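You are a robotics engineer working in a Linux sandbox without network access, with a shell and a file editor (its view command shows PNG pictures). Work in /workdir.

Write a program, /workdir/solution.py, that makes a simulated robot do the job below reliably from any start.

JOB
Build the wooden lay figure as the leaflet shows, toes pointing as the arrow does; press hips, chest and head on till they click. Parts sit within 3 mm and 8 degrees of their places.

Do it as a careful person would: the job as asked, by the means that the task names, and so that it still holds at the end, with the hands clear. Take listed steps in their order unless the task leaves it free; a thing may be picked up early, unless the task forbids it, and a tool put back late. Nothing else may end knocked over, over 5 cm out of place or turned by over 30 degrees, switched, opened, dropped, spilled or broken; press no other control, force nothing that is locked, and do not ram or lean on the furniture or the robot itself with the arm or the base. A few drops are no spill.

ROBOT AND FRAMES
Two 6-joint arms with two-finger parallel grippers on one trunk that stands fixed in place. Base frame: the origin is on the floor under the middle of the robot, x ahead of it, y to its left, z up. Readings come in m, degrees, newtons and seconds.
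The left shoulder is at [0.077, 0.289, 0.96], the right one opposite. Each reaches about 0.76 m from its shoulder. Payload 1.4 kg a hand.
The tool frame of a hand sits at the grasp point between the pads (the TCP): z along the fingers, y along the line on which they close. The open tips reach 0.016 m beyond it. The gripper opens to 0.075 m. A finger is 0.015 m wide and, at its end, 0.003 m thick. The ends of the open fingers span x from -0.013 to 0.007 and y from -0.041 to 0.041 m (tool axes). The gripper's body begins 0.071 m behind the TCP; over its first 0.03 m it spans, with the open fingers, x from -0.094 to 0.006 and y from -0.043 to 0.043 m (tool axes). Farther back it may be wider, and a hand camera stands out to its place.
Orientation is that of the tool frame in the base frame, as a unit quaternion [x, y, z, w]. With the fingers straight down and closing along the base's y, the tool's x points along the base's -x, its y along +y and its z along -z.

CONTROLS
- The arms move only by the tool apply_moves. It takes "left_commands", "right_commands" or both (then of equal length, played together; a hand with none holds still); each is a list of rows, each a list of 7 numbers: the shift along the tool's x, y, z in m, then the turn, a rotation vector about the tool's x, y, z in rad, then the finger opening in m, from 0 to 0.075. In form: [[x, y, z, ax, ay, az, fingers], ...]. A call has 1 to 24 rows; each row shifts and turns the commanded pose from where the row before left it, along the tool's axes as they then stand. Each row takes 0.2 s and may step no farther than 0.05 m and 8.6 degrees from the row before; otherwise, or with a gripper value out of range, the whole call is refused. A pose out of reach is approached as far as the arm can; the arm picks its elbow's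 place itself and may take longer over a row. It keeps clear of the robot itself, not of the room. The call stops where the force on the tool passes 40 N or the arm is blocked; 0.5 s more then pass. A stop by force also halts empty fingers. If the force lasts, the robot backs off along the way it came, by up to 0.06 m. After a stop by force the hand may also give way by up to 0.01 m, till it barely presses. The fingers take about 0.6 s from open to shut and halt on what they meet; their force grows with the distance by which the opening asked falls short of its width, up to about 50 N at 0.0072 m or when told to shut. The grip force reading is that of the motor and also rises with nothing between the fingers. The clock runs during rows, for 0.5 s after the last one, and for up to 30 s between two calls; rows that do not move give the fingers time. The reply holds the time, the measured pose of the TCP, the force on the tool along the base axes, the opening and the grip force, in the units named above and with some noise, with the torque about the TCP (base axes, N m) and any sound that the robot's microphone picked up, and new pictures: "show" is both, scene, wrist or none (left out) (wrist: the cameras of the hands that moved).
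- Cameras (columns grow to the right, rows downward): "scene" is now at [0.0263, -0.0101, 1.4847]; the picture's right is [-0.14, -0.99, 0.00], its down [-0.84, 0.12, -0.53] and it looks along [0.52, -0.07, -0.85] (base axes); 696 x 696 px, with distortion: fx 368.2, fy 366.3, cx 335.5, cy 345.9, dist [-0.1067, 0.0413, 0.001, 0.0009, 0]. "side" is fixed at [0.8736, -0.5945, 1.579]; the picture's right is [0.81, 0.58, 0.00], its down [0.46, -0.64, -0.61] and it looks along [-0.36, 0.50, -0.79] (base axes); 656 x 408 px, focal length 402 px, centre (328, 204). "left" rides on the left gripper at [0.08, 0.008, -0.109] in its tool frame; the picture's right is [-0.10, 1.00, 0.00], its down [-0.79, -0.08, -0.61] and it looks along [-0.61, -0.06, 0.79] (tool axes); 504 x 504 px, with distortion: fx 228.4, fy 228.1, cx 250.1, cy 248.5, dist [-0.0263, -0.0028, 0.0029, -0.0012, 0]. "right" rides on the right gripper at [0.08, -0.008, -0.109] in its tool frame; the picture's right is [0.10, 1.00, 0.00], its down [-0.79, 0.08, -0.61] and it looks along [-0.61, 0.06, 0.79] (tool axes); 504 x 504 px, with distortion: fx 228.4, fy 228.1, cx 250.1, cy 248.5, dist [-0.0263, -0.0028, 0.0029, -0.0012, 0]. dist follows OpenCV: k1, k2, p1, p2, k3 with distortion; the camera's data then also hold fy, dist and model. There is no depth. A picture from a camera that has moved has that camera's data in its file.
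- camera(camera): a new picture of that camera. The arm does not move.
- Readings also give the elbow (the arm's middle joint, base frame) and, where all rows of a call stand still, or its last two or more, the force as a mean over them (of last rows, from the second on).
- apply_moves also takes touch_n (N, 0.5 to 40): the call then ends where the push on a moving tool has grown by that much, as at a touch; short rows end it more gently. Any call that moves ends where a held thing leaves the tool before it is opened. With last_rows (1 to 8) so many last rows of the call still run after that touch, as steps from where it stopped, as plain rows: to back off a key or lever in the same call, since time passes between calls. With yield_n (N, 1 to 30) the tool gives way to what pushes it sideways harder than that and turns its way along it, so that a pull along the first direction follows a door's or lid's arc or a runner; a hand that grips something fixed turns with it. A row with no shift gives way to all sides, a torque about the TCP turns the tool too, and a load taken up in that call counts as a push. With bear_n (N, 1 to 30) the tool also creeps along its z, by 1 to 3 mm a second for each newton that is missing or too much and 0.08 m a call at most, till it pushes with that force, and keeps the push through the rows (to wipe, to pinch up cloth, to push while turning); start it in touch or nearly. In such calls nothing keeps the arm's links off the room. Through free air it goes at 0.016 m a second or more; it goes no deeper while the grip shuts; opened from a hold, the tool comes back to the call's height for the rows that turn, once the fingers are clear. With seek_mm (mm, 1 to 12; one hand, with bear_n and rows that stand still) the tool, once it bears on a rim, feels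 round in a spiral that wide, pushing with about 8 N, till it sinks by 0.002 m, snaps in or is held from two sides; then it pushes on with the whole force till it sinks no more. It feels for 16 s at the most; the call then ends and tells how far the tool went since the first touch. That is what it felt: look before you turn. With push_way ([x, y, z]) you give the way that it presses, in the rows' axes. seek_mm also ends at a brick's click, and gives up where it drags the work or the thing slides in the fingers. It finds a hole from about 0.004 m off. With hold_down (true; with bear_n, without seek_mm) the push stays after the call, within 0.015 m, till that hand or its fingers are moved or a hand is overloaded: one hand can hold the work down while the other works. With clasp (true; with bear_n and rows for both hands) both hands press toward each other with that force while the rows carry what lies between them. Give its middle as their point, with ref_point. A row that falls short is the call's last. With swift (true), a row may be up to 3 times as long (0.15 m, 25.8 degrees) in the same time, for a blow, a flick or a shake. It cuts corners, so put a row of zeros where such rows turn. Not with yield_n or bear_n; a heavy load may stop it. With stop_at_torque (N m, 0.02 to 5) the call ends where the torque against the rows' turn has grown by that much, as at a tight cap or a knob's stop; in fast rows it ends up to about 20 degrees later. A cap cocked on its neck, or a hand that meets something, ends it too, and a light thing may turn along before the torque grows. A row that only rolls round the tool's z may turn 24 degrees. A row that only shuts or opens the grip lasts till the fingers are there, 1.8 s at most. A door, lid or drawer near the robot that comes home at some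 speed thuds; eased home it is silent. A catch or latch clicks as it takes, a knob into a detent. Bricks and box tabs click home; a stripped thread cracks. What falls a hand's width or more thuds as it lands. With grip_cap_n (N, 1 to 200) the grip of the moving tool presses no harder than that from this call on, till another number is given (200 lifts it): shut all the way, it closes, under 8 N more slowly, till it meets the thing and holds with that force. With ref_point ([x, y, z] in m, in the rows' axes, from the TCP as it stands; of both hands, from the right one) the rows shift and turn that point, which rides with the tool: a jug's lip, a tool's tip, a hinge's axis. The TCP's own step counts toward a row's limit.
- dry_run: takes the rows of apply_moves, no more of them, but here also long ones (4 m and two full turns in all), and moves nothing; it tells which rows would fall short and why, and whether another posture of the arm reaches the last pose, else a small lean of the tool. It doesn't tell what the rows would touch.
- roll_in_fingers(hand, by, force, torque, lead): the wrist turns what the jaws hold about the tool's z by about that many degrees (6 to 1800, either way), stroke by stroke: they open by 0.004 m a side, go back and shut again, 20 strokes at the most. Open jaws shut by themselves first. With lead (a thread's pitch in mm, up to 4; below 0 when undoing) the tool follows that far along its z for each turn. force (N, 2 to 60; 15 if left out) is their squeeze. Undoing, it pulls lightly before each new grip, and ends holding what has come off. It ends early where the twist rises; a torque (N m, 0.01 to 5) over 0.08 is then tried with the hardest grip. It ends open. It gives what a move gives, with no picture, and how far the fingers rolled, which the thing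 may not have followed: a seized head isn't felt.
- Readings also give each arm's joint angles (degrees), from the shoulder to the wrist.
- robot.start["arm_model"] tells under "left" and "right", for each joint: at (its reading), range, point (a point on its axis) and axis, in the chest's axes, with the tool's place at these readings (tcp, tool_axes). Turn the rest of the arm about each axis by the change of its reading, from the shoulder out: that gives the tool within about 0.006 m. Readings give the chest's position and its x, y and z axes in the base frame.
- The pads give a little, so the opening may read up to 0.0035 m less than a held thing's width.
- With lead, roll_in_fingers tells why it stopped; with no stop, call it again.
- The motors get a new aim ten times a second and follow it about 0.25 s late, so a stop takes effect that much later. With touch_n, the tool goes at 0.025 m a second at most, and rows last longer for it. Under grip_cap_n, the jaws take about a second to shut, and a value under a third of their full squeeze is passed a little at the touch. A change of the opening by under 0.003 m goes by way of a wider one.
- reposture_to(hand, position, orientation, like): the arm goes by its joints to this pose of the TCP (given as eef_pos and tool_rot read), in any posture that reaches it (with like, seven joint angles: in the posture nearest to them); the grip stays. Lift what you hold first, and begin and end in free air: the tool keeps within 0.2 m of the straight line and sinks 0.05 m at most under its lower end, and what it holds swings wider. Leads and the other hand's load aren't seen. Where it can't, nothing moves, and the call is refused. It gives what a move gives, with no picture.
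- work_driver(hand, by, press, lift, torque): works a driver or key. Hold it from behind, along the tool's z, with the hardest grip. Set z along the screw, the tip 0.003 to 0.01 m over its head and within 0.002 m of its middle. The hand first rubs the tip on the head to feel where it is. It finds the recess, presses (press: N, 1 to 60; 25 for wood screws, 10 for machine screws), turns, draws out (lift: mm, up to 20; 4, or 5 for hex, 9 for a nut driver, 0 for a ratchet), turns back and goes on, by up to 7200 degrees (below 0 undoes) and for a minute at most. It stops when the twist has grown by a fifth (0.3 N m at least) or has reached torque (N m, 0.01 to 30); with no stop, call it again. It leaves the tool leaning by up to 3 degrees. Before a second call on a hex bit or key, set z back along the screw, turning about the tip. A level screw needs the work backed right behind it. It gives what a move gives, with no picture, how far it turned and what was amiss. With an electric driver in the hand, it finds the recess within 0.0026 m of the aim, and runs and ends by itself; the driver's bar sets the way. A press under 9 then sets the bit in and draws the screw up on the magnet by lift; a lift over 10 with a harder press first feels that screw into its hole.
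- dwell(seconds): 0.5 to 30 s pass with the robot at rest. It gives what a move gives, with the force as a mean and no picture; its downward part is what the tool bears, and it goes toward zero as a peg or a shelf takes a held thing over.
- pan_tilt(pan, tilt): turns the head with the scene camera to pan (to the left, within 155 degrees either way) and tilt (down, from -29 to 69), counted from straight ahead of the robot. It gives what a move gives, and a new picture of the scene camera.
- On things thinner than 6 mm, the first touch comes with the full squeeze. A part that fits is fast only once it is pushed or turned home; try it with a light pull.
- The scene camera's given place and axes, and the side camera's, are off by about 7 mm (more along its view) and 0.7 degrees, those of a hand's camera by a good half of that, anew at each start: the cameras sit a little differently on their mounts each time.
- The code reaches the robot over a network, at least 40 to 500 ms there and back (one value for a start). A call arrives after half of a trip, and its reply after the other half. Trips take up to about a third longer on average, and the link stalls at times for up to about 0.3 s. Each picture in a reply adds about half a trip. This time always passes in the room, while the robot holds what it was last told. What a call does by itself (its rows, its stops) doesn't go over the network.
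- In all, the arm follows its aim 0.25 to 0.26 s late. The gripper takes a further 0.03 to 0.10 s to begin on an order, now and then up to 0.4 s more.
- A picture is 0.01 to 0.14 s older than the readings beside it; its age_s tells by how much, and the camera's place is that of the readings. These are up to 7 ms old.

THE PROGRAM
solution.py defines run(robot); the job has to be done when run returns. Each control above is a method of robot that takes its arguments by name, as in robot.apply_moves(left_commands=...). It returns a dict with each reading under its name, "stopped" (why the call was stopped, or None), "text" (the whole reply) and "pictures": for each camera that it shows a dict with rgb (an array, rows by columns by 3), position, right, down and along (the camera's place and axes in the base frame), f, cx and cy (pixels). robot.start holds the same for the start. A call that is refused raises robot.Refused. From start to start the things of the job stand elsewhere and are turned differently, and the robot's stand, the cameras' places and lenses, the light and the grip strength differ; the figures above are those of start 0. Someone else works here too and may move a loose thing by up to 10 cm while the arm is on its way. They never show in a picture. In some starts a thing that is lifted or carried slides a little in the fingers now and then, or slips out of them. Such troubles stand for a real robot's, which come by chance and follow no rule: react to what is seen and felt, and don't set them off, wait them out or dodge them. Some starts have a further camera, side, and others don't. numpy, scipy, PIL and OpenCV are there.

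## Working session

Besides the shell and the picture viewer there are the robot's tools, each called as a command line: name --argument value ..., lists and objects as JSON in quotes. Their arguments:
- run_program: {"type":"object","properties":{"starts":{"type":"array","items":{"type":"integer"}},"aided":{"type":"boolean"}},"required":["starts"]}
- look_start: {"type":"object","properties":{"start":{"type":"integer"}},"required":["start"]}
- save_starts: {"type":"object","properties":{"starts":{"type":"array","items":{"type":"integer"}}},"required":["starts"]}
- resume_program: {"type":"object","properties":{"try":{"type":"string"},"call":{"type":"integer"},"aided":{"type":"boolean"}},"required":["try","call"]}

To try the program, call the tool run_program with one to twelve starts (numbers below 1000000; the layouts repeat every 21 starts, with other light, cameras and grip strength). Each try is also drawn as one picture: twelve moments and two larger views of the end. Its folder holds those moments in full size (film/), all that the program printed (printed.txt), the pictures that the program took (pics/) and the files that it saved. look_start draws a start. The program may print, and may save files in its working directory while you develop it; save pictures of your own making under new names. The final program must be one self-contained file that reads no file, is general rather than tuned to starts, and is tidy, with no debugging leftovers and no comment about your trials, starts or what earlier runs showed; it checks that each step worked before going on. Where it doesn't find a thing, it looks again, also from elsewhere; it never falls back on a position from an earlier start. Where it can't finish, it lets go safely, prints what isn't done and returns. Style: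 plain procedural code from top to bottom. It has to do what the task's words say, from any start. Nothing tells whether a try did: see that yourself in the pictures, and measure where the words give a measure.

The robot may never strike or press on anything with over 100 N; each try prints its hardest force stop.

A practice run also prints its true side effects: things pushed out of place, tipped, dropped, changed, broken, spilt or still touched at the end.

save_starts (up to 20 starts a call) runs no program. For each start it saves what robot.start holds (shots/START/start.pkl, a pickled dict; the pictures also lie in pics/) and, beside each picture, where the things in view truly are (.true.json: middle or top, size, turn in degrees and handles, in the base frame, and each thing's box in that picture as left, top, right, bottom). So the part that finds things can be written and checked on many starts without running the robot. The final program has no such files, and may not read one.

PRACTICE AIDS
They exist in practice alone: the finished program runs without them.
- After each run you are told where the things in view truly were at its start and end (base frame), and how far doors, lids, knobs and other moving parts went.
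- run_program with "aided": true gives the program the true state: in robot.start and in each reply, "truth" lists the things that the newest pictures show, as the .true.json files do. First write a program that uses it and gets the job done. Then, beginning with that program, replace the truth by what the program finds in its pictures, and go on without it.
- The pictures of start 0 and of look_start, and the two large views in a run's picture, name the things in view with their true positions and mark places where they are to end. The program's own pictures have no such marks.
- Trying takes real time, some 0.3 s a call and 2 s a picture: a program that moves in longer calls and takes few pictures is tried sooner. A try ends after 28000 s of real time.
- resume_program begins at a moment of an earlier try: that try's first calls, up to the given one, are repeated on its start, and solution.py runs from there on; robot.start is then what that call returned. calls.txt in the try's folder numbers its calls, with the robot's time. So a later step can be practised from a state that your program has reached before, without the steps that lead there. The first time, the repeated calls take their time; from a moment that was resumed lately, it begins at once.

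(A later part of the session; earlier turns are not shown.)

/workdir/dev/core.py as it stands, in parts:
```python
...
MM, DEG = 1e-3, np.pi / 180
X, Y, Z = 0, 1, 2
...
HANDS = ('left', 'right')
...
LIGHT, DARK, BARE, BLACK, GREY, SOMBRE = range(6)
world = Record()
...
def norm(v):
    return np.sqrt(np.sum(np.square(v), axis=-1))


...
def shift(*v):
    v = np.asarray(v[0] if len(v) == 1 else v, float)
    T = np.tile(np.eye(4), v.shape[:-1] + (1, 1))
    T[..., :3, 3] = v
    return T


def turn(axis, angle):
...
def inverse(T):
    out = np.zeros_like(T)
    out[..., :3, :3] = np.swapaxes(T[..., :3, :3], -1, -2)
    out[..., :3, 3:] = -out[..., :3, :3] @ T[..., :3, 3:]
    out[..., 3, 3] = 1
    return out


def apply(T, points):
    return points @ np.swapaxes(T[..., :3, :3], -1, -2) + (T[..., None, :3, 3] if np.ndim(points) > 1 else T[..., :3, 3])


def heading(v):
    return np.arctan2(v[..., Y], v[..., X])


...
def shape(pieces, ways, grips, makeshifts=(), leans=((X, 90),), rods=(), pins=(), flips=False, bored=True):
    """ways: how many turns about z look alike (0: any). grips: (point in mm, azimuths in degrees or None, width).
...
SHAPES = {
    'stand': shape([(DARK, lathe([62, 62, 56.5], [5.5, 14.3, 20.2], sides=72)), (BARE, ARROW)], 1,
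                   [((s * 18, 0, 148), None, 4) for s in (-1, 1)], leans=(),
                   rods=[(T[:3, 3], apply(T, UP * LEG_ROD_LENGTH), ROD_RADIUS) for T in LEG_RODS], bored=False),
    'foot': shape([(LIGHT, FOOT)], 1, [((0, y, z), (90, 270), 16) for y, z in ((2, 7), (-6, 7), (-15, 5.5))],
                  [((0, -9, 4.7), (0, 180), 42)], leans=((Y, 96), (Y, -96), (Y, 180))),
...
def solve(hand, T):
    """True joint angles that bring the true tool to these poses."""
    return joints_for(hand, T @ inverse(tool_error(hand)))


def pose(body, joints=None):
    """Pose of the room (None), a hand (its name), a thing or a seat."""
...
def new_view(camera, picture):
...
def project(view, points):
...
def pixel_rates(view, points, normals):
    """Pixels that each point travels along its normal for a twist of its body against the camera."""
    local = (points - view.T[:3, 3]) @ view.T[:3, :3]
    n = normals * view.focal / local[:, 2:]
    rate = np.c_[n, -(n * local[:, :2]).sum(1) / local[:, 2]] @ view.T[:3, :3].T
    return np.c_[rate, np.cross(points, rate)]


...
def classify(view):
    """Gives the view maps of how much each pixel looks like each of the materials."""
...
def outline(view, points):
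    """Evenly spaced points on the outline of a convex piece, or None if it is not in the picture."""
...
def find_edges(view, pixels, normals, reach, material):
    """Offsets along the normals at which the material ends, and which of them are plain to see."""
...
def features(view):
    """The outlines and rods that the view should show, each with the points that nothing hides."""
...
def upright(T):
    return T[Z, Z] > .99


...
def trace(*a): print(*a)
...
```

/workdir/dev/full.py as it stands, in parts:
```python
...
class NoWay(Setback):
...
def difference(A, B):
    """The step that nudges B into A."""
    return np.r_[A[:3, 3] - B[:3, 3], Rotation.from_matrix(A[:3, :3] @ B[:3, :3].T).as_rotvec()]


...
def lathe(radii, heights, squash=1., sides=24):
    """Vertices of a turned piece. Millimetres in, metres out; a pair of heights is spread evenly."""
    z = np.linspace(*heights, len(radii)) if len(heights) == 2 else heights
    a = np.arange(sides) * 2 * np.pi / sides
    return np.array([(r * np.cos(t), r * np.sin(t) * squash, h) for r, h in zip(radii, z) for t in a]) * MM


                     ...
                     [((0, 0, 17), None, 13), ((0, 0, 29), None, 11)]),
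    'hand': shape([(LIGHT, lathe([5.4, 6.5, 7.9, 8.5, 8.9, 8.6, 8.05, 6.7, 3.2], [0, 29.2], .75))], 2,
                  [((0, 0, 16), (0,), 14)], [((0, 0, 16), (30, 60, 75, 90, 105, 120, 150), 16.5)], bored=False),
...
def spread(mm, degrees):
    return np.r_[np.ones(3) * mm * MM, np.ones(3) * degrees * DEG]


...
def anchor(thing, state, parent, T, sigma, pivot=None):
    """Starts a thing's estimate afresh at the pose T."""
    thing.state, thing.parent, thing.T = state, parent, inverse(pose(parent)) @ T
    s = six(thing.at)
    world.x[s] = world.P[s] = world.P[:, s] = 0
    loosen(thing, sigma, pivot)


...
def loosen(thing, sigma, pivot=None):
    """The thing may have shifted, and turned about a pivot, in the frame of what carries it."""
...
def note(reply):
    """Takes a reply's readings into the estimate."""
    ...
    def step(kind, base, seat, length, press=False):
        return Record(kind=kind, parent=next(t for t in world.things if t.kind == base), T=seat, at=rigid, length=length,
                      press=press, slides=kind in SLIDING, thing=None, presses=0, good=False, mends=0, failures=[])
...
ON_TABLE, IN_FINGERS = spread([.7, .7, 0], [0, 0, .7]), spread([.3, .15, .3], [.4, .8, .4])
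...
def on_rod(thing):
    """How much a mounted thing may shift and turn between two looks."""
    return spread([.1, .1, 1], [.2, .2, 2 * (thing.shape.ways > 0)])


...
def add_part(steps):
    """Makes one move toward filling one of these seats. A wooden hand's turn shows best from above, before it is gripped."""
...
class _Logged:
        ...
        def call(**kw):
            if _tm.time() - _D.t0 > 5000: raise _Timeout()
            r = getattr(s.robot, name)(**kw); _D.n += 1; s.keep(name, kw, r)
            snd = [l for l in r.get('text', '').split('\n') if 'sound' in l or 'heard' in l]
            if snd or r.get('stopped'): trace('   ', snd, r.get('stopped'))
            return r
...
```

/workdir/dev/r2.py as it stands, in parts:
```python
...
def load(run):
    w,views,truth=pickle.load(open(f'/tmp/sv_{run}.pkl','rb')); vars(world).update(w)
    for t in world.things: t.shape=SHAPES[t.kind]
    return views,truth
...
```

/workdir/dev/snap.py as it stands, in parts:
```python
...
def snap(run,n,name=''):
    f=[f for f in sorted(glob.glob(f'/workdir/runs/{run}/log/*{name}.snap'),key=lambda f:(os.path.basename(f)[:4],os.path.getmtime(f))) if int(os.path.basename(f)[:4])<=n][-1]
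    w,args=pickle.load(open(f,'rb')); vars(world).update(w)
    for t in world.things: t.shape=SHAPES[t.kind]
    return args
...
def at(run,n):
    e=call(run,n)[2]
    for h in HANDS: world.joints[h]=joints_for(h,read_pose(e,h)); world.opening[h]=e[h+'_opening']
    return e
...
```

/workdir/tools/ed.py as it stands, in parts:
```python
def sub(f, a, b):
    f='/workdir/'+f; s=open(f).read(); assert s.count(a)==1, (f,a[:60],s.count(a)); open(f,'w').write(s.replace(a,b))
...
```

View /workdir/view/a.png

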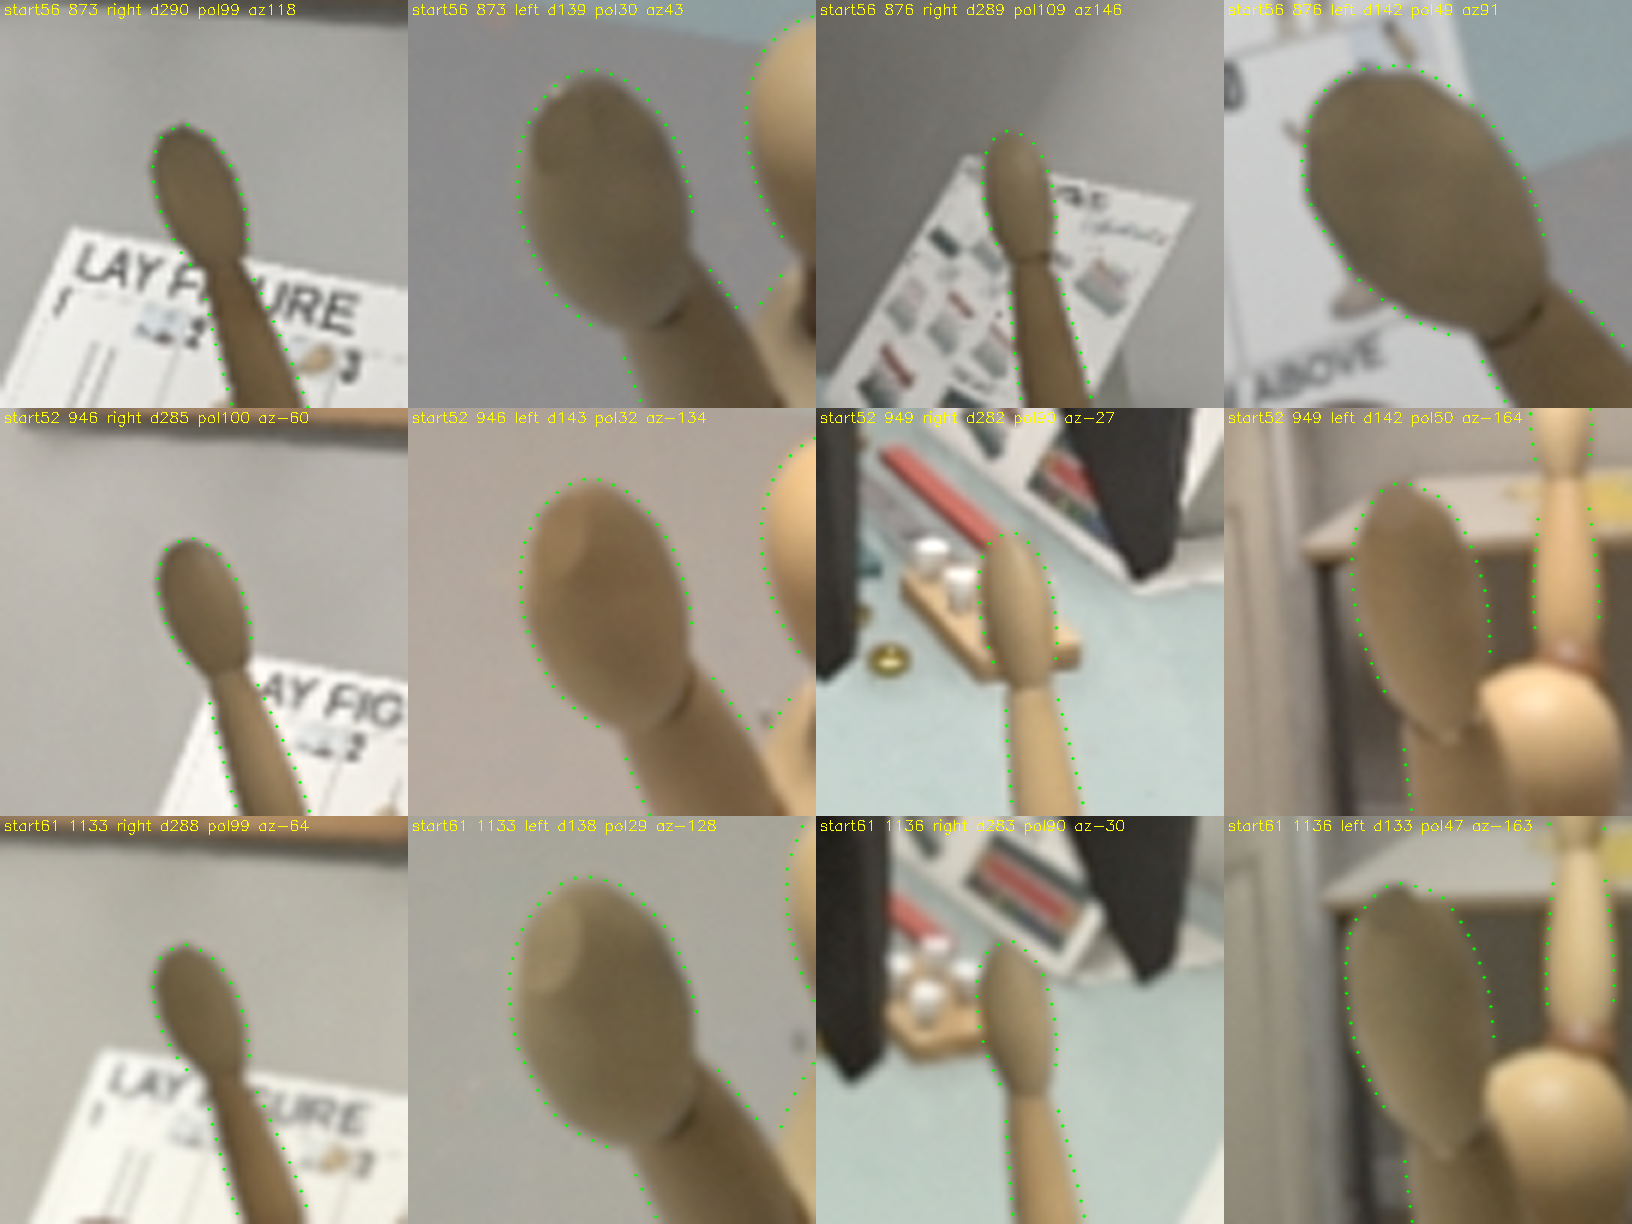

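```bash
cd /workdir && cat src/40_filter.py; cat dev/x_top.py; ls /tmp/*.py | head -50
```

```text
# ---------------------------------------------------------------------------------------------------- the estimate
# The state holds each arm's joint offsets, joint plays and tool error, each camera's mount, and a small step
# for each thing, counted in the axes of what carries it: the room, a hand or another thing.

OFFSETS, PLAYS, TOOLS = {'left': 0, 'right': 24}, {'left': 6, 'right': 30}, {'left': 12, 'right': 36}
MOUNTS = {'left': 18, 'right': 42, 'scene': 48}
PLAY = np.array([.15, .15, .15, .25, .25, .25]) * DEG


def six(at):
    return slice(at, at + 6)


def spread(mm, degrees):
    return np.r_[np.ones(3) * mm * MM, np.ones(3) * degrees * DEG]


ARM_DOUBT = np.r_[np.array([1.2, 1.2, 1.2, 2.5, 2.5, 3]) * DEG, PLAY, spread(3, .3), spread(3.5, .5)]
ROBOT_DOUBT = np.r_[ARM_DOUBT, ARM_DOUBT, spread(7, .7)]


def start_estimate():
    world.x, world.P = np.zeros(len(ROBOT_DOUBT)), np.diag(ROBOT_DOUBT ** 2)
    world.things, world.mat = [new_thing(kind) for kind in KIT], new_thing('mat')
    world.stand = world.things[0]


def new_thing(kind):
    world.x, world.P = np.pad(world.x, (0, 6)), np.pad(world.P, (0, 6))
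    return Record(kind=kind, shape=SHAPES.get(kind), at=len(world.x) - 6, parent=None, T=np.eye(4), state='lost',
                  doubted=False, failures=[], removals=0, step=None)


def true_joints(hand, joints=None):
    return (joints or world.joints)[hand] + world.x[six(OFFSETS[hand])] + world.x[six(PLAYS[hand])]


def tool_error(hand):
    return nudged(np.eye(4), world.x[six(TOOLS[hand])])


def true_frames(hand, q):
    F = frames(hand, q)
    F[..., -1, :, :] = F[..., -1, :, :] @ tool_error(hand)
    return F


def solve(hand, T):
    """True joint angles that bring the true tool to these poses."""
    return joints_for(hand, T @ inverse(tool_error(hand)))


def pose(body, joints=None):
    """Pose of the room (None), a hand (its name), a thing or a seat."""
    if body is None:
        return np.eye(4)
    if isinstance(body, str):
        return true_frames(body, true_joints(body, joints))[-1]
    return pose(body.parent, joints) @ nudged(body.T, world.x[six(body.at)])


def carried(J, at, axes, origin):
    """Adds to a Jacobian the six states that shift and turn a body along given axes."""
    J[:, six(at)] = np.block([[axes, np.cross(origin, axes.T).T], [np.zeros((3, 3)), axes]])
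    return J


def jacobian(body, joints):
    """How the body's twist depends on the state."""
    if body is None or isinstance(body, str):
        J = np.zeros((6, len(world.x)))
        if body:
            F = frames(body, true_joints(body, joints))
            J[:, six(OFFSETS[body])] = J[:, six(PLAYS[body])] = joint_twists(F)
            carried(J, TOOLS[body], F[-1, :3, :3], F[-1, :3, 3])
        return J
    return carried(jacobian(body.parent, joints), body.at, pose(body.parent, joints)[:3, :3], pose(body, joints)[:3, 3])


def anchor(thing, state, parent, T, sigma, pivot=None):
    """Starts a thing's estimate afresh at the pose T."""
    thing.state, thing.parent, thing.T = state, parent, inverse(pose(parent)) @ T
    s = six(thing.at)
    world.x[s] = world.P[s] = world.P[:, s] = 0
    loosen(thing, sigma, pivot)


def free_turns(thing):
    """Leaves of a turn what a thing can do: a wooden hand keeps its spin between the pads, whatever its outline suggests."""
    axis = thing.T[:3, Z] * (thing.state == 'held' and thing.kind == 'hand')
    return np.eye(3) - np.outer(axis, axis)


def loosen(thing, sigma, pivot=None):
    """The thing may have shifted, and turned about a pivot, in the frame of what carries it."""
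    A = np.eye(6)
    if pivot is not None:
        A[:3, 3:] = np.cross(pivot - thing.T[:3, 3], np.eye(3)).T
    A[:, 3:] = A[:, 3:] @ free_turns(thing)
    world.P[six(thing.at), six(thing.at)] += A * sigma ** 2 @ A.T


def age_play(hand, travel):
    """What is known of an arm's play fades as its joints travel."""
    keep = np.exp(-norm(travel) / (25 * DEG)) * (.7 + .3 * np.exp(-abs(travel) / DEG))
    s = six(PLAYS[hand])
    world.x[s] *= keep
    world.P[s] *= keep[:, None]
    world.P[:, s] *= keep
    world.P[s, s] += np.diag((1 - keep ** 2) * PLAY ** 2)


def present():
    """The things whose places are known."""
    return [t for t in world.things if (world.stand if t.state == 'mounted' else t).state != 'lost']


def lost():
    return [t for t in world.things if t.state == 'lost']


def held(hand):
    return next((t for t in world.things if t.state == 'held' and t.parent == hand), None)


def part_of(thing, base):
    """Whether the thing is the base or, where that is a part of the trunk, rides on it."""
    return thing is base or base is not world.stand and thing.state == 'mounted' and part_of(thing.parent.parent, base)


def present_spheres(ignore=()):
    return np.vstack([NOTHING] + [moved(pose(t), t.shape.spheres) for t in present() if not any(t is i for i in ignore)])


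def place_camera(view):
    """Sets the view's camera pose, its Jacobian and the pieces that may hide things, from the state."""
    hand = view.camera if view.camera in HANDS else None
    carrier = pose(hand, view.joints)
    view.T = carrier @ nudged(world.mount[hand] if hand else view.given, world.x[six(MOUNTS[view.camera])])
    view.J = carried(jacobian(hand, view.joints), MOUNTS[view.camera], carrier[:3, :3], view.T[:3, 3])
    view.screens = [(np.eye(4), BEAM)] + [(pose(world.mat), LEAFLET)] * (world.mat.state != 'lost')
    for h in HANDS:
        F = true_frames(h, true_joints(h, view.joints))
        view.screens += [(F[-1], piece) for piece in hand_pieces(h, view.opening[h], h != hand)]
        view.screens += [(F[i], piece) for i, piece in ARM_PIECES if h != hand]


def fuse(views, sense, rounds):
    """Iterated Kalman update. sense(view, round) yields, piece by piece, what carries the piece, its points,
    the picture directions in which they were measured, the offsets found, their weights and the piece's common error."""
    start, identity = world.x.copy(), np.eye(len(world.x))
    for k in range(rounds):
        H, g = np.zeros_like(world.P), np.zeros_like(world.x)
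        for view in views:
            place_camera(view)
            for relative, points, normals, offsets, weights, common in sense(view, k):
                A = np.c_[pixel_rates(view, points, normals), offsets]
                B = np.c_[normals, np.ones(len(points))] * common
                AB = (A.T * weights) @ B
                M = (A.T * weights) @ A - AB @ np.linalg.solve((B.T * weights) @ B + np.eye(3), AB.T)
                H += relative.T @ M[:6, :6] @ relative
                g += relative.T @ M[:6, 6]
        gain = np.linalg.solve(identity + world.P @ H, world.P)
        world.x = start + gain @ (g + H @ (world.x - start))
    world.P = (gain + gain.T) / 2
    for view in views:
        place_camera(view)

def top_post(hand, target, below, swing0):
    swing, tilt, distance = grid(np.arange(-90, 91, 10) * DEG, np.arange(-25, 40, 4) * DEG, np.arange(.11, .2, .005)).T
    tools = aimed(heading(target - SHOULDER[hand]) + swing, tilt)
    directions = (tools @ turn(Y, -below * DEG))[:, :3, Z]
    eyes = target - directions * distance[:, None]
    q = solve(hand, shift(eyes) @ tools @ shift(-LENS[hand]))
    cost = strain(hand, q) + 40 * distance + 8 * np.arccos(np.clip(-directions[:, Z], -1, 1)) + 2 * abs(swing - swing0 * DEG)
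    order = np.argsort(cost)[:np.isfinite(cost).sum()][:900]
    if len(order):
        ok = order[clearance(hand, q[order], WIDEST, room_spheres()) > .014]
        return q[ok[0]] if len(ok) else None
def work():
    recover(False)
    for thing in [t for t in world.things if t.kind == 'hand']:
        target = apply(pose(thing), thing.shape.middle)
        hand = min(HANDS, key=lambda h: norm(target - SHOULDER[h]))
        go_home(OTHER[hand])
        for below, swing in (-2, -50), (-2, 0), (-2, 50), (8, 50), (8, 0), (8, -50), (25, 0):
            q = top_post(hand, target, below, swing)
            if q is None: continue
            try: travel(hand, q, WIDEST)
            except NoWay: continue
            v = look(hand); _snapshot('top', (thing, below, swing)); refit(v, (thing, ON_TABLE))
            trace('top', below, swing, heading(pose(thing)[:2, X]) / DEG)
/tmp/a.py
/tmp/blk.py
/tmp/d.py
/tmp/d1.py
/tmp/d2.py
/tmp/d3.py
/tmp/d4.py
/tmp/e.py
/tmp/e1.py
/tmp/e2.py
/tmp/e3.py
/tmp/e4.py
/tmp/e5.py
/tmp/e6.py
/tmp/e7.py
/tmp/ent.py
/tmp/f.py
/tmp/far.py
/tmp/h.py
/tmp/hv.py
/tmp/hy.py
/tmp/jumps.py
/tmp/l.py
/tmp/oor.py
/tmp/reach.py
/tmp/resume_extra.py
/tmp/tg.py
/tmp/tight.py
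/tmp/x1.py
/tmp/x_pop.py
/tmp/z.py
/tmp/z2.py
/tmp/z3.py
/tmp/zh.py
```

```bash
cd /tmp/rp && cat > /tmp/hset.py <<'E'
import sys,re,json; sys.path.insert(0,'/workdir/dev')
from snap import *
out=[]
for d in sorted(sum([glob.glob(f'/workdir/runs/{p}*') for p in sys.argv[1:]],[])):
    run=d.split('/')[-1]; k=int(run.split('start')[1])%21
    truth=[t for g in glob.glob(f'/workdir/shots/{k}/pics/*.true.json') for t in (lambda j:j if isinstance(j,list) else j['things'])(json.load(open(g))) if 'hand' in t['name']]
    snaps=sorted(glob.glob(d+'/log/*.snap'))
    if not snaps: continue
    first=[int(os.path.basename(f)[:4]) for f in snaps if 'take_stock' in f][0]
    L=open(d+'/log/trace.txt').read().split('\n')
    picks=[int(l[1:5]) for l in L if re.search(r'\]\s+pick hand',l)]
    calls=list(range(1,first))+[c for p in picks for c in range(p-9,p+1)]+([c for c in range(first,400)] if run.startswith('033') else [])
    for n in sorted(set(calls)):
        f=d+f'/log/{n:04d}.pkl'
        if not os.path.exists(f) or os.path.getsize(f)<50000: continue
        snap(run,max(n,first)); e=at(run,n)
        for c,p in e['pictures'].items():
            if c not in HANDS: continue
            v=new_view(c,p)
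            for t in world.things:
                if t.kind!='hand' or t.state!='loose' or not upright(pose(t)): continue
                T=pose(t); tr=min(truth,key=lambda u:norm(np.array(u['centre'][:2])-T[:2,3]))
                if norm(np.array(tr['centre'][:2])-T[:2,3])>.025: continue
                mid=apply(T,t.shape.middle)
                if norm(v.T[:3,3]-mid)>.27: continue
                fs=[f for f in features(v) if f.thing is t]
                full=outline(v,apply(T,t.shape.points))
                if not fs or len(fs[0].points)<len(full.points): continue
                classify(v); px=np.round(project(v,mid[None])[0][0]).astype(int); h=48
                if (px<h).any() or (px>504-h).any(): continue
                w=Record(camera=c,T=v.T,focal=v.focal,centre=v.centre-px+h,warp=v.warp,rgb=v.rgb[px[1]-h:px[1]+h,px[0]-h:px[0]+h].copy(),material=v.material[:,px[1]-h:px[1]+h,px[0]-h:px[0]+h].copy())
                out.append(Record(run=run,n=n,view=w,tint=world.tint[c],T=shift(T[:3,3])@turn(Z,tr['yaw']*DEG),id=tuple(tr['centre'][:2]),pick=n>first))
    print(run,len(out),flush=True)
pickle.dump(out,open('/tmp/hset.pkl','wb'))
E
OMP_NUM_THREADS=1 timeout 550 python /tmp/hset.py 032 033 034 | tail -3; cat /workdir/shots/1/pics/*left.true.json | head -c 600
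```

```text
034_start58 249
034_start60 253
034_start61 263
{"time_s": 0.0, "things": [{"name": "figure stand", "centre": [0.575, -0.018, 0.82], "size": [0.124, 0.124, 0.163], "yaw": -118.0, "tilt": 0, "foot_top_z": [0.739, 0.902], "box": [-9, 293, 86, 388]}, {"name": "waist ball", "centre": [0.43, -0.415, 0.746], "size": [0.027, 0.027, 0.014], "yaw": -123.0, "tilt": 0, "foot_top_z": [0.739, 0.753]}, {"name": "wooden foot", "centre": [0.364, 0.337, 0.745], "size": [0.018, 0.042, 0.013], "yaw": 2.0, "tilt": 0, "foot_top_z": [0.739, 0.752], "box": [162, 213, 188, 226]}, {"name": "wooden shin", "centre": [0.574, 0.261, 0.763], "size": [0.017, 0.017, 0.049
```

```bash
cd /tmp/rp && grep -o '"name": "wooden hand"[^}]*' /workdir/shots/1/pics/*scene.true.json; cat > /tmp/hfit.py <<'E'
import sys; sys.path.insert(0,'/workdir/dev')
from snap import *
D=pickle.load(open('/tmp/hset.pkl','rb')); world.tint={}
def measure(d,points,T=None,rounds=3):
    """returns pixels, normals, offsets, plain, points for the outline after a slip fit"""
    v=d.view; world.tint[v.camera]=d.tint; T=d.T if T is None else T; slip=np.zeros(2)
    piece=outline(v,apply(T,points))
    for reach in 6,3,2,2:
        off,plain=find_edges(v,piece.pixels+slip,piece.normals,reach,LIGHT)
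        w=plain/(1+(3*off/reach)**2); slip=slip+np.linalg.solve((piece.normals.T*w)@piece.normals+1e-3*np.eye(2),(piece.normals.T*w)@off)
    off,plain=find_edges(v,piece.pixels+slip,piece.normals,2,LIGHT)
    return piece,off,plain,slip
def fit(d,points,sb=.3,ss=.015,floor=0):
    piece,off,plain,slip=measure(d,points); v=d.view; mid=apply(d.T,SHAPES['hand'].middle)
    R=pixel_rates(v,piece.points,piece.normals); yaw=R[:,5]-np.cross(mid,R[:,:3])[:,2]
    scale=(R[:,:3]*(piece.points-mid)).sum(1)
    A=np.c_[piece.normals,np.ones(len(off)),scale,yaw*DEG]; z=apply(inverse(d.T),piece.points)[:,2]
    sig=np.array([3,3,sb,ss,30])+1e-6; ok=plain&(z>=floor); w=ok/.16/np.sqrt(max(1,ok.sum()/6))*2; x=0
    for _ in range(3):
        C=np.linalg.inv((A.T*w)@A+np.diag(sig**-2.)); x=C@((A.T*w)@off); r=off-A@x; w=ok/.08/np.sqrt(max(1,ok.sum()/6))/(1+(r/.5)**2)
    e=(inverse(d.T)@v.T)[:3,3]-SHAPES['hand'].middle
    return Record(x=x,sd=np.sqrt(C[4,4]),rms=np.sqrt(np.mean(r[ok]**2)),ok=ok.mean(),dist=norm(e),pol=np.degrees(np.arccos(e[2]/norm(e))),az=(heading(e)/DEG+90)%180-90,r=r,z=z,plain=ok,A=A,off=off)
if __name__=='__main__':
    P=SHAPES['hand'].points; F=[fit(d,P,floor=-1) for d in D]
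    print(len(F))
    for lo,hi in (0,15),(15,35),(35,55),(55,90):
        for a0,a1 in (-90,-65),(-65,-25),(-25,0),(0,25),(25,65),(65,90):
            S=[f for f in F if lo<=f.pol<hi and a0<=f.az<a1 and f.dist<.2 and f.ok>.7]
            if S: X=np.array([f.x for f in S]); print(f'pol {lo}-{hi} az {a0}..{a1} n {len(S):3d} yaw {X[:,4].mean():5.1f} ± {X[:,4].std():4.1f} (sd {np.mean([f.sd for f in S]):4.1f}) bias {X[:,2].mean():5.2f} scale {X[:,3].mean()*100:5.2f}% rms {np.mean([f.rms for f in S]):.2f} dist {np.mean([f.dist for f in S]):.3f}')
E
OMP_NUM_THREADS=1 python /tmp/hfit.py
```

```text
"name": "wooden hand", "centre": [0.357, -0.266, 0.753], "size": [0.018, 0.013, 0.029], "yaw": -50.0, "tilt": 0, "foot_top_z": [0.739, 0.768], "box": [424, 361, 431, 369]
"name": "wooden hand", "centre": [0.672, -0.486, 0.745], "size": [0.018, 0.013, 0.029], "yaw": -120.0, "tilt": 0, "foot_top_z": [0.73, 0.759], "box": [472, 273, 478, 281]
263
pol 0-15 az -90..-65 n   3 yaw   0.6 ±  0.3 (sd  1.3) bias -0.03 scale  0.56% rms 0.31 dist 0.138
pol 0-15 az -65..-25 n  13 yaw  -0.2 ±  1.2 (sd  1.3) bias -0.17 scale  0.51% rms 0.24 dist 0.135
pol 0-15 az -25..0 n   3 yaw  -0.7 ±  1.1 (sd  0.9) bias -0.23 scale  0.60% rms 0.34 dist 0.116
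pol 0-15 az 0..25 n   5 yaw   0.3 ±  1.4 (sd  1.5) bias -0.06 scale  0.63% rms 0.22 dist 0.141
pol 0-15 az 25..65 n  15 yaw  -0.4 ±  1.3 (sd  1.5) bias -0.05 scale  0.42% rms 0.23 dist 0.150
pol 0-15 az 65..90 n   4 yaw  -0.5 ±  1.3 (sd  1.3) bias -0.08 scale  0.60% rms 0.24 dist 0.141
pol 15-35 az -90..-65 n   7 yaw   1.5 ±  0.7 (sd  1.9) bias -0.09 scale -0.76% rms 0.37 dist 0.156
pol 15-35 az -65..-25 n   9 yaw   2.0 ±  1.8 (sd  1.5) bias -0.23 scale -0.57% rms 0.25 dist 0.136
pol 15-35 az -25..0 n   4 yaw   0.1 ±  2.2 (sd  1.4) bias -0.21 scale -0.10% rms 0.21 dist 0.132
pol 15-35 az 0..25 n  10 yaw  -0.4 ±  2.4 (sd  2.2) bias -0.21 scale -0.46% rms 0.18 dist 0.168
pol 15-35 az 25..65 n  20 yaw  -1.2 ±  1.4 (sd  1.9) bias -0.20 scale -0.66% rms 0.28 dist 0.148
pol 15-35 az 65..90 n   7 yaw  -0.9 ±  0.7 (sd  2.4) bias -0.10 scale -0.56% rms 0.23 dist 0.179
pol 35-55 az -90..-65 n  10 yaw  -1.1 ±  1.3 (sd  2.7) bias  0.10 scale -0.36% rms 0.26 dist 0.158
pol 35-55 az -65..-25 n  28 yaw  -0.4 ±  1.7 (sd  2.7) bias -0.02 scale -0.02% rms 0.24 dist 0.159
pol 35-55 az -25..0 n  11 yaw   0.4 ±  1.6 (sd  3.0) bias -0.17 scale  0.08% rms 0.28 dist 0.162
pol 35-55 az 0..25 n  10 yaw   0.8 ±  1.2 (sd  3.3) bias -0.13 scale  0.20% rms 0.22 dist 0.155
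pol 35-55 az 25..65 n  19 yaw  -0.6 ±  2.0 (sd  2.7) bias  0.01 scale  0.03% rms 0.22 dist 0.169
pol 35-55 az 65..90 n  21 yaw  -2.7 ±  1.8 (sd  2.9) bias  0.03 scale -0.20% rms 0.23 dist 0.153
pol 55-90 az -65..-25 n   6 yaw   0.4 ±  1.8 (sd  3.1) bias -0.00 scale  0.38% rms 0.33 dist 0.169
pol 55-90 az 25..65 n   6 yaw  -0.2 ±  1.7 (sd  3.1) bias  0.00 scale -0.04% rms 0.16 dist 0.179
pol 55-90 az 65..90 n   8 yaw  -1.1 ±  1.3 (sd  3.9) bias  0.16 scale  0.59% rms 0.16 dist 0.180
numpy/_core/fromnumeric.py:3860: RuntimeWarning: Mean of empty slice.
  return _methods._mean(a, axis=axis, dtype=dtype,
numpy/_core/_methods.py:144: RuntimeWarning: invalid value encountered in scalar divide
  ret = ret.dtype.type(ret / rcount)
```

```bash
cd /tmp/rp && cat > /tmp/hshape.py <<'E'
import sys; sys.path.insert(0,'/tmp')
from hfit import *
import warnings; warnings.simplefilter('ignore')
def pts(p,sides):
    n=(len(p)-1)//2; a,b,h=p[:n],p[n:2*n],p[-1]; t=np.arange(sides)*2*np.pi/sides
    return np.array([(A*np.cos(u),B*np.sin(u),z) for A,B,z in zip(a,b,np.linspace(0,h,n)) for u in t])*MM
def report(P,name):
    F=[fit(d,P,floor=.001,sb=.15,ss=.01) for d in D]; S=[f for f in F if f.dist<.2 and f.ok>.6]
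    print(name,'rms',round(np.mean([f.rms for f in S]),3),'yaw rms by pol',[round(float(np.sqrt(np.mean([f.x[4]**2 for f in S if lo<=f.pol<hi]))),2) for lo,hi in ((0,15),(15,35),(35,55),(55,90))],
      'az-odd bias',[round(float(np.mean([f.x[4]*np.sign(f.az) for f in S if lo<=f.pol<hi])),2) for lo,hi in ((0,15),(15,35),(35,55),(55,90))],'bias',round(np.mean([f.x[2] for f in S]),2),flush=True)
a0=np.array([5.4, 6.5, 7.9, 8.5, 8.9, 8.6, 8.05, 6.7, 3.2]); p0=np.r_[a0,a0*.75,29.2]
report(pts(p0,24),'now')
for sides in map(int,sys.argv[1:]):
    p=p0.copy()
    for it in range(4):
        H=np.eye(len(p))/.6**2; g=(p0-p)/.6**2; P=pts(p,sides)
        for d in D:
            piece,off,plain,slip=measure(d,P); v=d.view; mid=apply(d.T,SHAPES['hand'].middle)
            if norm(v.T[:3,3]-mid)>.2: continue
            R=pixel_rates(v,piece.points,piece.normals); L=apply(inverse(d.T),piece.points); n=9
            u=np.clip(L[:,2]/MM/p[-1]*(n-1),0,n-1-1e-6); i=u.astype(int); fr=u-i
            a=p[i]*(1-fr)+p[i+1]*fr; b=p[n+i]*(1-fr)+p[n+i+1]*fr; Rl=R[:,:3]@d.T[:3,:3]
            J=np.zeros((len(off),len(p))); k=np.arange(len(off))
            for j,wt in (i,1-fr),(i+1,fr): J[k,j]+=wt*Rl[:,0]*L[:,0]/a; J[k,n+j]+=wt*Rl[:,1]*L[:,1]/b
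            J[:,-1]=Rl[:,2]*L[:,2]/p[-1]
            B=np.c_[piece.normals,np.ones(len(off)),(R[:,:3]*(piece.points-mid)).sum(1)]*[3,3,.15,.008]
            w=plain*(L[:,2]>.001)/(1+(off/.6)**2)/.25; A=np.c_[J,off]; AB=(A.T*w)@B
            M=(A.T*w)@A-AB@np.linalg.solve((B.T*w)@B+np.eye(4),AB.T); H+=M[:-1,:-1]; g+=M[:-1,-1]
        p=p+np.linalg.solve(H,g)
    print(sides,p[:9],p[9:18],p[9:18]/p[:9],p[-1]); report(pts(p,sides),f'fit{sides}')
E
OMP_NUM_THREADS=1 timeout 550 python /tmp/hshape.py 12 16 20 24 48
```

```text
now rms 0.237 yaw rms by pol [1.31, 1.63, 2.12, 2.95] az-odd bias [-0.05, -0.42, -0.12, -1.29] bias -0.03
12 [5.63 6.91 8.26 8.68 9.22 8.74 8.23 6.65 3.55] [4.08 4.79 6.03 6.33 6.62 6.35 5.99 4.74 2.64] [0.72 0.69 0.73 0.73 0.72 0.73 0.73 0.71 0.74] 28.506347904720222
fit12 rms 0.214 yaw rms by pol [0.83, 1.06, 1.62, 3.0] az-odd bias [-0.02, 0.18, -0.2, -1.38] bias -0.0
16 [5.64 6.85 8.22 8.67 9.14 8.73 8.17 6.67 3.64] [3.92 5.04 5.97 6.24 6.55 6.35 5.96 4.77 2.72] [0.7  0.74 0.73 0.72 0.72 0.73 0.73 0.72 0.75] 28.31317427990791
fit16 rms 0.191 yaw rms by pol [0.97, 1.14, 1.67, 2.33] az-odd bias [-0.08, 0.11, -0.39, -1.21] bias -0.0
20 [5.58 6.96 8.2  8.68 9.1  8.71 8.15 6.63 3.62] [4.04 5.05 5.94 6.26 6.53 6.32 5.93 4.76 2.72] [0.72 0.73 0.72 0.72 0.72 0.73 0.73 0.72 0.75] 28.251701484196627
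fit20 rms 0.183 yaw rms by pol [1.0, 1.27, 1.8, 2.29] az-odd bias [-0.11, 0.18, -0.49, -1.06] bias -0.0
24 [5.6  6.97 8.18 8.65 9.09 8.68 8.13 6.61 3.6 ] [3.97 5.04 5.94 6.27 6.52 6.31 5.91 4.71 2.69] [0.71 0.72 0.73 0.72 0.72 0.73 0.73 0.71 0.75] 28.26614803871044
fit24 rms 0.181 yaw rms by pol [1.09, 1.31, 1.9, 2.72] az-odd bias [-0.07, 0.2, -0.55, -1.31] bias -0.0
48 [5.64 6.97 8.16 8.66 9.05 8.67 8.11 6.61 3.63] [4.01 5.06 5.91 6.25 6.49 6.29 5.9  4.72 2.72] [0.71 0.73 0.72 0.72 0.72 0.73 0.73 0.71 0.75] 28.168304464819926
fit48 rms 0.178 yaw rms by pol [1.13, 1.35, 2.12, 3.03] az-odd bias [-0.08, 0.15, -0.66, -1.63] bias -0.01
```

```bash
cd /workdir && cat tools/ed.py && python - <<'E'
import sys; sys.path.insert(0,'tools')
from ed import *
sub('20_parts.py',"lathe([5.4, 6.5, 7.9, 8.5, 8.9, 8.6, 8.05, 6.7, 3.2], [0, 29.2], .75)","lathe([5.6, 6.9, 8.2, 8.65, 9.1, 8.7, 8.15, 6.65, 3.6], [0, 28.5], .72)")
E
python tools/build.py; cd /tmp/rp; cat > /tmp/hin.py <<'E'
import sys,re; sys.path.insert(0,'/workdir/dev')
from snap import *
import full
full.trace=lambda *a:None; R=full._refit
TR={42:(-1,4),43:(0,1),44:(-3,1),50:(-1,7),52:(0,9),53:(0,1),54:(0,1),55:(0,2),56:(2,9),60:(1,2),61:(0,8)}
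cases=[]
for s,(tr,tl) in TR.items():
    run=f'034_start{s}'; L=open(f'/workdir/runs/{run}/log/trace.txt').read().split('\n'); last={}
    for i,l in enumerate(L):
        if re.search(r'\]\s+inspect hand',l):
            y=float(re.search(r'seat \[[^,]*, ([^,]*),',l)[1]); last[y>0]=(run,int(l[1:5]),[int(m[1:5]) for m in L[i+1:i+4] if ' fit ' in m],tl if y>0 else tr,y>0)
    cases+=last.values()
cases.sort(key=lambda c:c[4])
def go(case,tilt,side,spin=4):
    run,s,calls,truth,left=case; step,=snap(run,s,'inspect'); thing=step.thing; last=s
    anchor(thing,'mounted',step,pose(step),spread([side,side,1],[tilt,tilt,spin]))
    out=[]
    for n in calls:
        for c in range(last+1,n+1): e=note(call(run,c)[2])
        last=n; views=[classify(new_view(c,p)) for c,p in e['pictures'].items()]
        R(views,(thing,on_rod(thing)*(2 if n==calls[0] else .25)),(world.stand,ON_TABLE))
        out.append(((heading(pose(thing)[:2,0])-heading(pose(world.stand)[:2,0]))/DEG+90)%180-90)
    D=difference(inverse(pose(step))@pose(thing),np.eye(4)); s=np.sign(pose(step)[2,0])
    return np.r_[np.array(out)-truth,D[:3]*1e3*[s,s,1],D[3:5]/DEG*s]
if __name__=='__main__':
  for tilt,side in (.7,.3),(3,.5):
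    E=np.array([go(c,tilt,side) for c in cases]); left=np.array([c[4] for c in cases])
    print(tilt,side,'\n right',E[~left,1],'\n left',E[left,1],'\n mean r',E[~left].mean(0),'sd',E[~left].std(0),'\n mean l',E[left].mean(0),'sd',E[left].std(0))
E
OMP_NUM_THREADS=1 timeout 550 python /tmp/hin.py
```

```text
def sub(f, a, b):
    f='/workdir/'+f; s=open(f).read(); assert s.count(a)==1, (f,a[:60],s.count(a)); open(f,'w').write(s.replace(a,b))
def between(f, a, b, new):
    """replaces from the start of a up to the start of b (None: the end)"""
    f='/workdir/'+f; s=open(f).read(); assert s.count(a)==1,(f,a,s.count(a)); i=s.index(a); j=s.index(b,i+1) if b else len(s); open(f,'w').write(s[:i]+new+s[j:])
0.7 0.3 
 right [ 5.2   1.84  1.59  1.75  1.44  4.99  2.93  1.6   2.15  1.78 -0.07] 
 left [-1.82 -3.71 -3.73 -1.96 -1.68 -2.41 -3.18 -4.08 -7.3  -5.73 -5.18] 
 mean r [ 1.65  2.29 -0.42 -0.13 -1.42  0.02 -0.85] sd [1.7  1.48 0.07 0.13 0.19 0.42 0.63] 
 mean l [-3.22 -3.71 -0.44  0.15 -1.38 -0.17 -1.23] sd [1.94 1.71 0.09 0.2  0.24 0.51 0.7 ]
3 0.5 
 right [ 2.61  0.37  0.75  1.39  1.29  2.76  1.66 -0.34  2.12  1.07  0.13] 
 left [-2.   -2.07 -3.3  -1.97 -1.53  0.11 -1.79 -2.25 -3.32 -2.35 -3.  ] 
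 mean r [ 1.08  1.26 -0.31 -0.16 -1.35 -0.05 -1.62] sd [1.08 0.95 0.22 0.21 0.2  0.84 1.27] 
 mean l [-2.23 -2.13 -0.24  0.17 -1.28 -0.21 -2.49] sd [0.99 0.91 0.25 0.23 0.25 1.03 1.46]Traceback (most recent call last):
  File "<stdin>", line 3, in <module>
  File "/workdir/tools/ed.py", line 2, in sub
    f='/workdir/'+f; s=open(f).read(); assert s.count(a)==1, (f,a[:60],s.count(a)); open(f,'w').write(s.replace(a,b))
                       ~~~~^^^
FileNotFoundError: [Errno 2] No such file or directory: '/workdir/20_parts.py'
```

```bash
cd /workdir && python - <<'E'
import sys; sys.path.insert(0,'tools')
from ed import *
sub('src/20_parts.py',"lathe([5.4, 6.5, 7.9, 8.5, 8.9, 8.6, 8.05, 6.7, 3.2], [0, 29.2], .75)","lathe([5.6, 6.9, 8.2, 8.65, 9.1, 8.7, 8.15, 6.65, 3.6], [0, 28.5], .72)")
E
python tools/build.py; cd /tmp/rp; sed -i 's/for tilt,side in (.7,.3),(3,.5):/for tilt,side,spin in (.7,.3,4),(3,.5,4),(3,.5,8),(5,1,8):/; s/go(c,tilt,side) for/go(c,tilt,side,spin) for/' /tmp/hin.py; OMP_NUM_THREADS=1 timeout 550 python /tmp/hin.py
```

```text
0.7 0.3 
 right [5.21 2.1  1.89 2.07 2.   4.01 2.   0.82 1.35 1.48 0.13] 
 left [-1.58 -3.93 -3.61 -2.71 -1.41 -2.9  -2.85 -3.57 -3.77 -4.76 -6.2 ] 
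 mean r [ 1.36  2.1  -0.34 -0.12 -0.82  0.26 -1.08] sd [1.78 1.34 0.07 0.12 0.21 0.42 0.62] 
 mean l [-2.49 -3.39 -0.39  0.15 -0.91 -0.49 -1.38] sd [2.01 1.3  0.08 0.22 0.26 0.53 0.72]
3 0.5 
 right [ 0.93  0.18  0.98  1.16  1.48  1.15  1.59 -0.32  0.99 -0.86 -0.  ] 
 left [-1.82 -0.08 -1.71 -3.   -1.2  -0.52 -1.65 -1.4  -2.29 -1.61 -3.  ] 
 mean r [ 0.35  0.66 -0.17 -0.12 -0.73  0.34 -2.18] sd [0.76 0.76 0.2  0.18 0.22 0.81 1.25] 
 mean l [-1.38 -1.66 -0.11  0.12 -0.78 -0.76 -2.97] sd [1.31 0.86 0.24 0.25 0.26 1.02 1.51]
3 0.5 
 right [ 0.82  0.25  0.56  1.11  1.41  1.27  1.55 -0.43  1.01 -0.77 -0.06] 
 left [-1.63 -0.77 -1.89 -2.78 -0.06 -1.28 -1.74 -1.5  -1.92 -0.86 -1.18] 
 mean r [ 0.25  0.61 -0.17 -0.12 -0.73  0.33 -2.2 ] sd [0.83 0.74 0.2  0.17 0.22 0.8  1.25] 
 mean l [-1.   -1.42 -0.11  0.12 -0.78 -0.74 -2.98] sd [1.21 0.68 0.23 0.24 0.26 1.02 1.49]
5 1 
 right [ 0.29 -0.07  0.98  1.2   1.75  0.45  0.27 -0.57  0.69  0.33  0.04] 
 left [-1.87 -0.24 -1.12 -2.98  0.25 -1.19 -1.68 -0.2  -1.3   0.02 -1.42] 
 mean r [ 0.08  0.49 -0.18 -0.15 -0.72  0.31 -2.23] sd [0.74 0.61 0.26 0.22 0.22 0.87 1.43] 
 mean l [-0.58 -1.07 -0.09  0.15 -0.78 -0.73 -3.12] sd [1.54 0.92 0.31 0.31 0.26 1.07 1.72]
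```

```bash
cd /tmp/rp; cat > /tmp/hp.py <<'E'
import sys,re; sys.path.insert(0,'/workdir/dev')
from snap import *
import full
full.trace=lambda *a:None; R=full._refit
TR={42:(-1,4),43:(0,1),44:(-3,1),50:(-1,7),52:(0,9),53:(0,1),54:(0,1),55:(0,2),56:(2,9),60:(1,2),61:(0,8)}
w=lambda a:round((a+90)%180-90,1)
for s,(tr,tl) in TR.items():
    run=f'034_start{s}'; L=open(f'/workdir/runs/{run}/log/trace.txt').read().split('\n')
    for i,l in enumerate(L):
        if re.search(r'\]\s+pick hand',l) and 'REST' not in l:
            n=int(l[1:5]); thing,move=snap(run,n,'pick'); old=heading(pose(thing)[:2,0])/DEG; at_=thing.at
            m=[int(x[1:5]) for x in L[i+1:i+14] if re.search(r'\]\s+thread hand',x)][0]; th,step=snap(run,m,'thread')
            f=[f for f in sorted(glob.glob(f'/workdir/runs/{run}/log/*add_part.snap')) if int(os.path.basename(f)[:4])<n][-1]; a=int(os.path.basename(f)[:4])
            snap(run,a,'add_part'); thing=[t for t in world.things if t.at==at_][0]; out=[w(heading(pose(thing)[:2,0])/DEG-old)]
            loosen(thing, spread(0, [0, 0, float(sys.argv[1])]), apply(thing.T, thing.shape.middle))
            for c in range(a+1,m):
                e=note(call(run,c)[2])
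                if e['pictures']:
                    v=[classify(new_view(k,p)) for k,p in e['pictures'].items()]; R(v,(thing,ON_TABLE)); d=(inverse(pose(thing))@v[0].T)[:3,3]-thing.shape.middle
                    out+=[f"{v[0].camera[0]}(p{np.degrees(np.arccos(d[2]/norm(d))):.0f} a{w(heading(d)/DEG):.0f})",w(heading(pose(thing)[:2,0])/DEG-old)]
            print(s,move.hand[0],'final',tl if move.hand=='left' else tr,'| est-old:',*out)
E
OMP_NUM_THREADS=1 timeout 550 python /tmp/hp.py 8
```

```text
42 r final -1 | est-old: -1.5 l(p23 a-19) -0.0 l(p45 a-79) -0.0 r(p64 a3) -0.4 r(p70 a3) -0.7
42 l final 4 | est-old: -1.9 l(p24 a10) -0.4 l(p44 a-48) 0.2 l(p62 a-3) 0.3 l(p67 a-3) 0.5
43 r final 0 | est-old: -0.0 r(p18 a27) 2.6 r(p48 a87) 1.9 r(p57 a1) 2.1 r(p64 a2) 2.3
43 l final 1 | est-old: -2.7 l(p16 a71) 0.6 l(p46 a18) 0.4 l(p62 a-3) 0.5 l(p68 a-3) 0.3
44 r final -3 | est-old: -0.0 r(p25 a67) -0.3 r(p48 a-52) -1.1 r(p47 a4) -1.2 r(p55 a6) -1.1
44 l final 1 | est-old: 0.7 r(p18 a51) -0.5 r(p48 a-72) -0.5 l(p64 a-3) -0.2 l(p72 a-5) 0.1
50 r final -1 | est-old: 1.6 r(p33 a30) 1.4 r(p45 a76) 0.9 r(p63 a2) 1.0 r(p69 a1) 1.5
50 l final 7 | est-old: 2.4 r(p26 a-76) 0.4 r(p46 a-14) -0.4 l(p78 a73) -0.0 l(p84 a71) 0.6
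52 r final 0 | est-old: 0.1 r(p44 a-39) -1.2 r(p54 a4) 0.2 r(p63 a3) 0.5 r(p70 a4) 0.4
52 l final 9 | est-old: -0.6 r(p26 a44) 0.7 r(p45 a-75) 1.0 l(p63 a-5) 1.2 l(p71 a-5) 0.9
53 r final 0 | est-old: 0.9 r(p13 a57) 0.4 r(p41 a-57) -1.2 r(p7 a-23) -0.9 r(p3 a-88) -0.3
53 l final 1 | est-old: -4.2 r(p14 a40) 0.5 r(p43 a-78) 0.6 l(p65 a-3) 0.6 l(p72 a-4) 0.6
54 r final 0 | est-old: 1.3 r(p23 a24) 0.2 r(p45 a85) -0.3 r(p63 a2) -0.4 r(p69 a2) -0.2
54 l final 1 | est-old: -0.2 l(p18 a89) -1.2 l(p47 a38) -0.2 l(p62 a-4) -0.1 l(p70 a-4) -0.3
55 r final 0 | est-old: -2.1 r(p22 a-37) -0.1 r(p46 a23) -0.2 r(p63 a2) -0.2 r(p69 a4) -0.1
55 l final 2 | est-old: 1.0 l(p24 a8) -0.5 l(p44 a-54) -0.5 l(p54 a-2) -0.4 l(p62 a-2) -0.4
56 r final 2 | est-old: 1.0 r(p25 a65) 1.2 r(p47 a-53) -0.2 r(p5 a-38) -0.2 r(p4 a60) -0.4
56 l final 9 | est-old: -0.7 r(p17 a44) 0.9 r(p46 a-76) 0.5 l(p64 a-3) 0.7 l(p71 a-4) 0.7
60 r final 1 | est-old: 1.0 r(p23 a30) 0.4 r(p43 a-86) 0.3 r(p53 a3) 0.6 r(p60 a3) 0.7
60 l final 2 | est-old: 0.1 l(p23 a37) -1.0 l(p44 a-24) -0.5 l(p54 a-2) -0.5 l(p60 a-3) -0.7
61 l final 8 | est-old: 0.9 r(p26 a18) 1.1 r(p47 a80) 1.2 l(p73 a-4) 1.0 l(p80 a-4) 0.5
61 r final 0 | est-old: -3.6 r(p23 a-68) 0.5 r(p47 a-6) 1.0 r(p71 a2) 1.0 r(p78 a3) 1.3
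```

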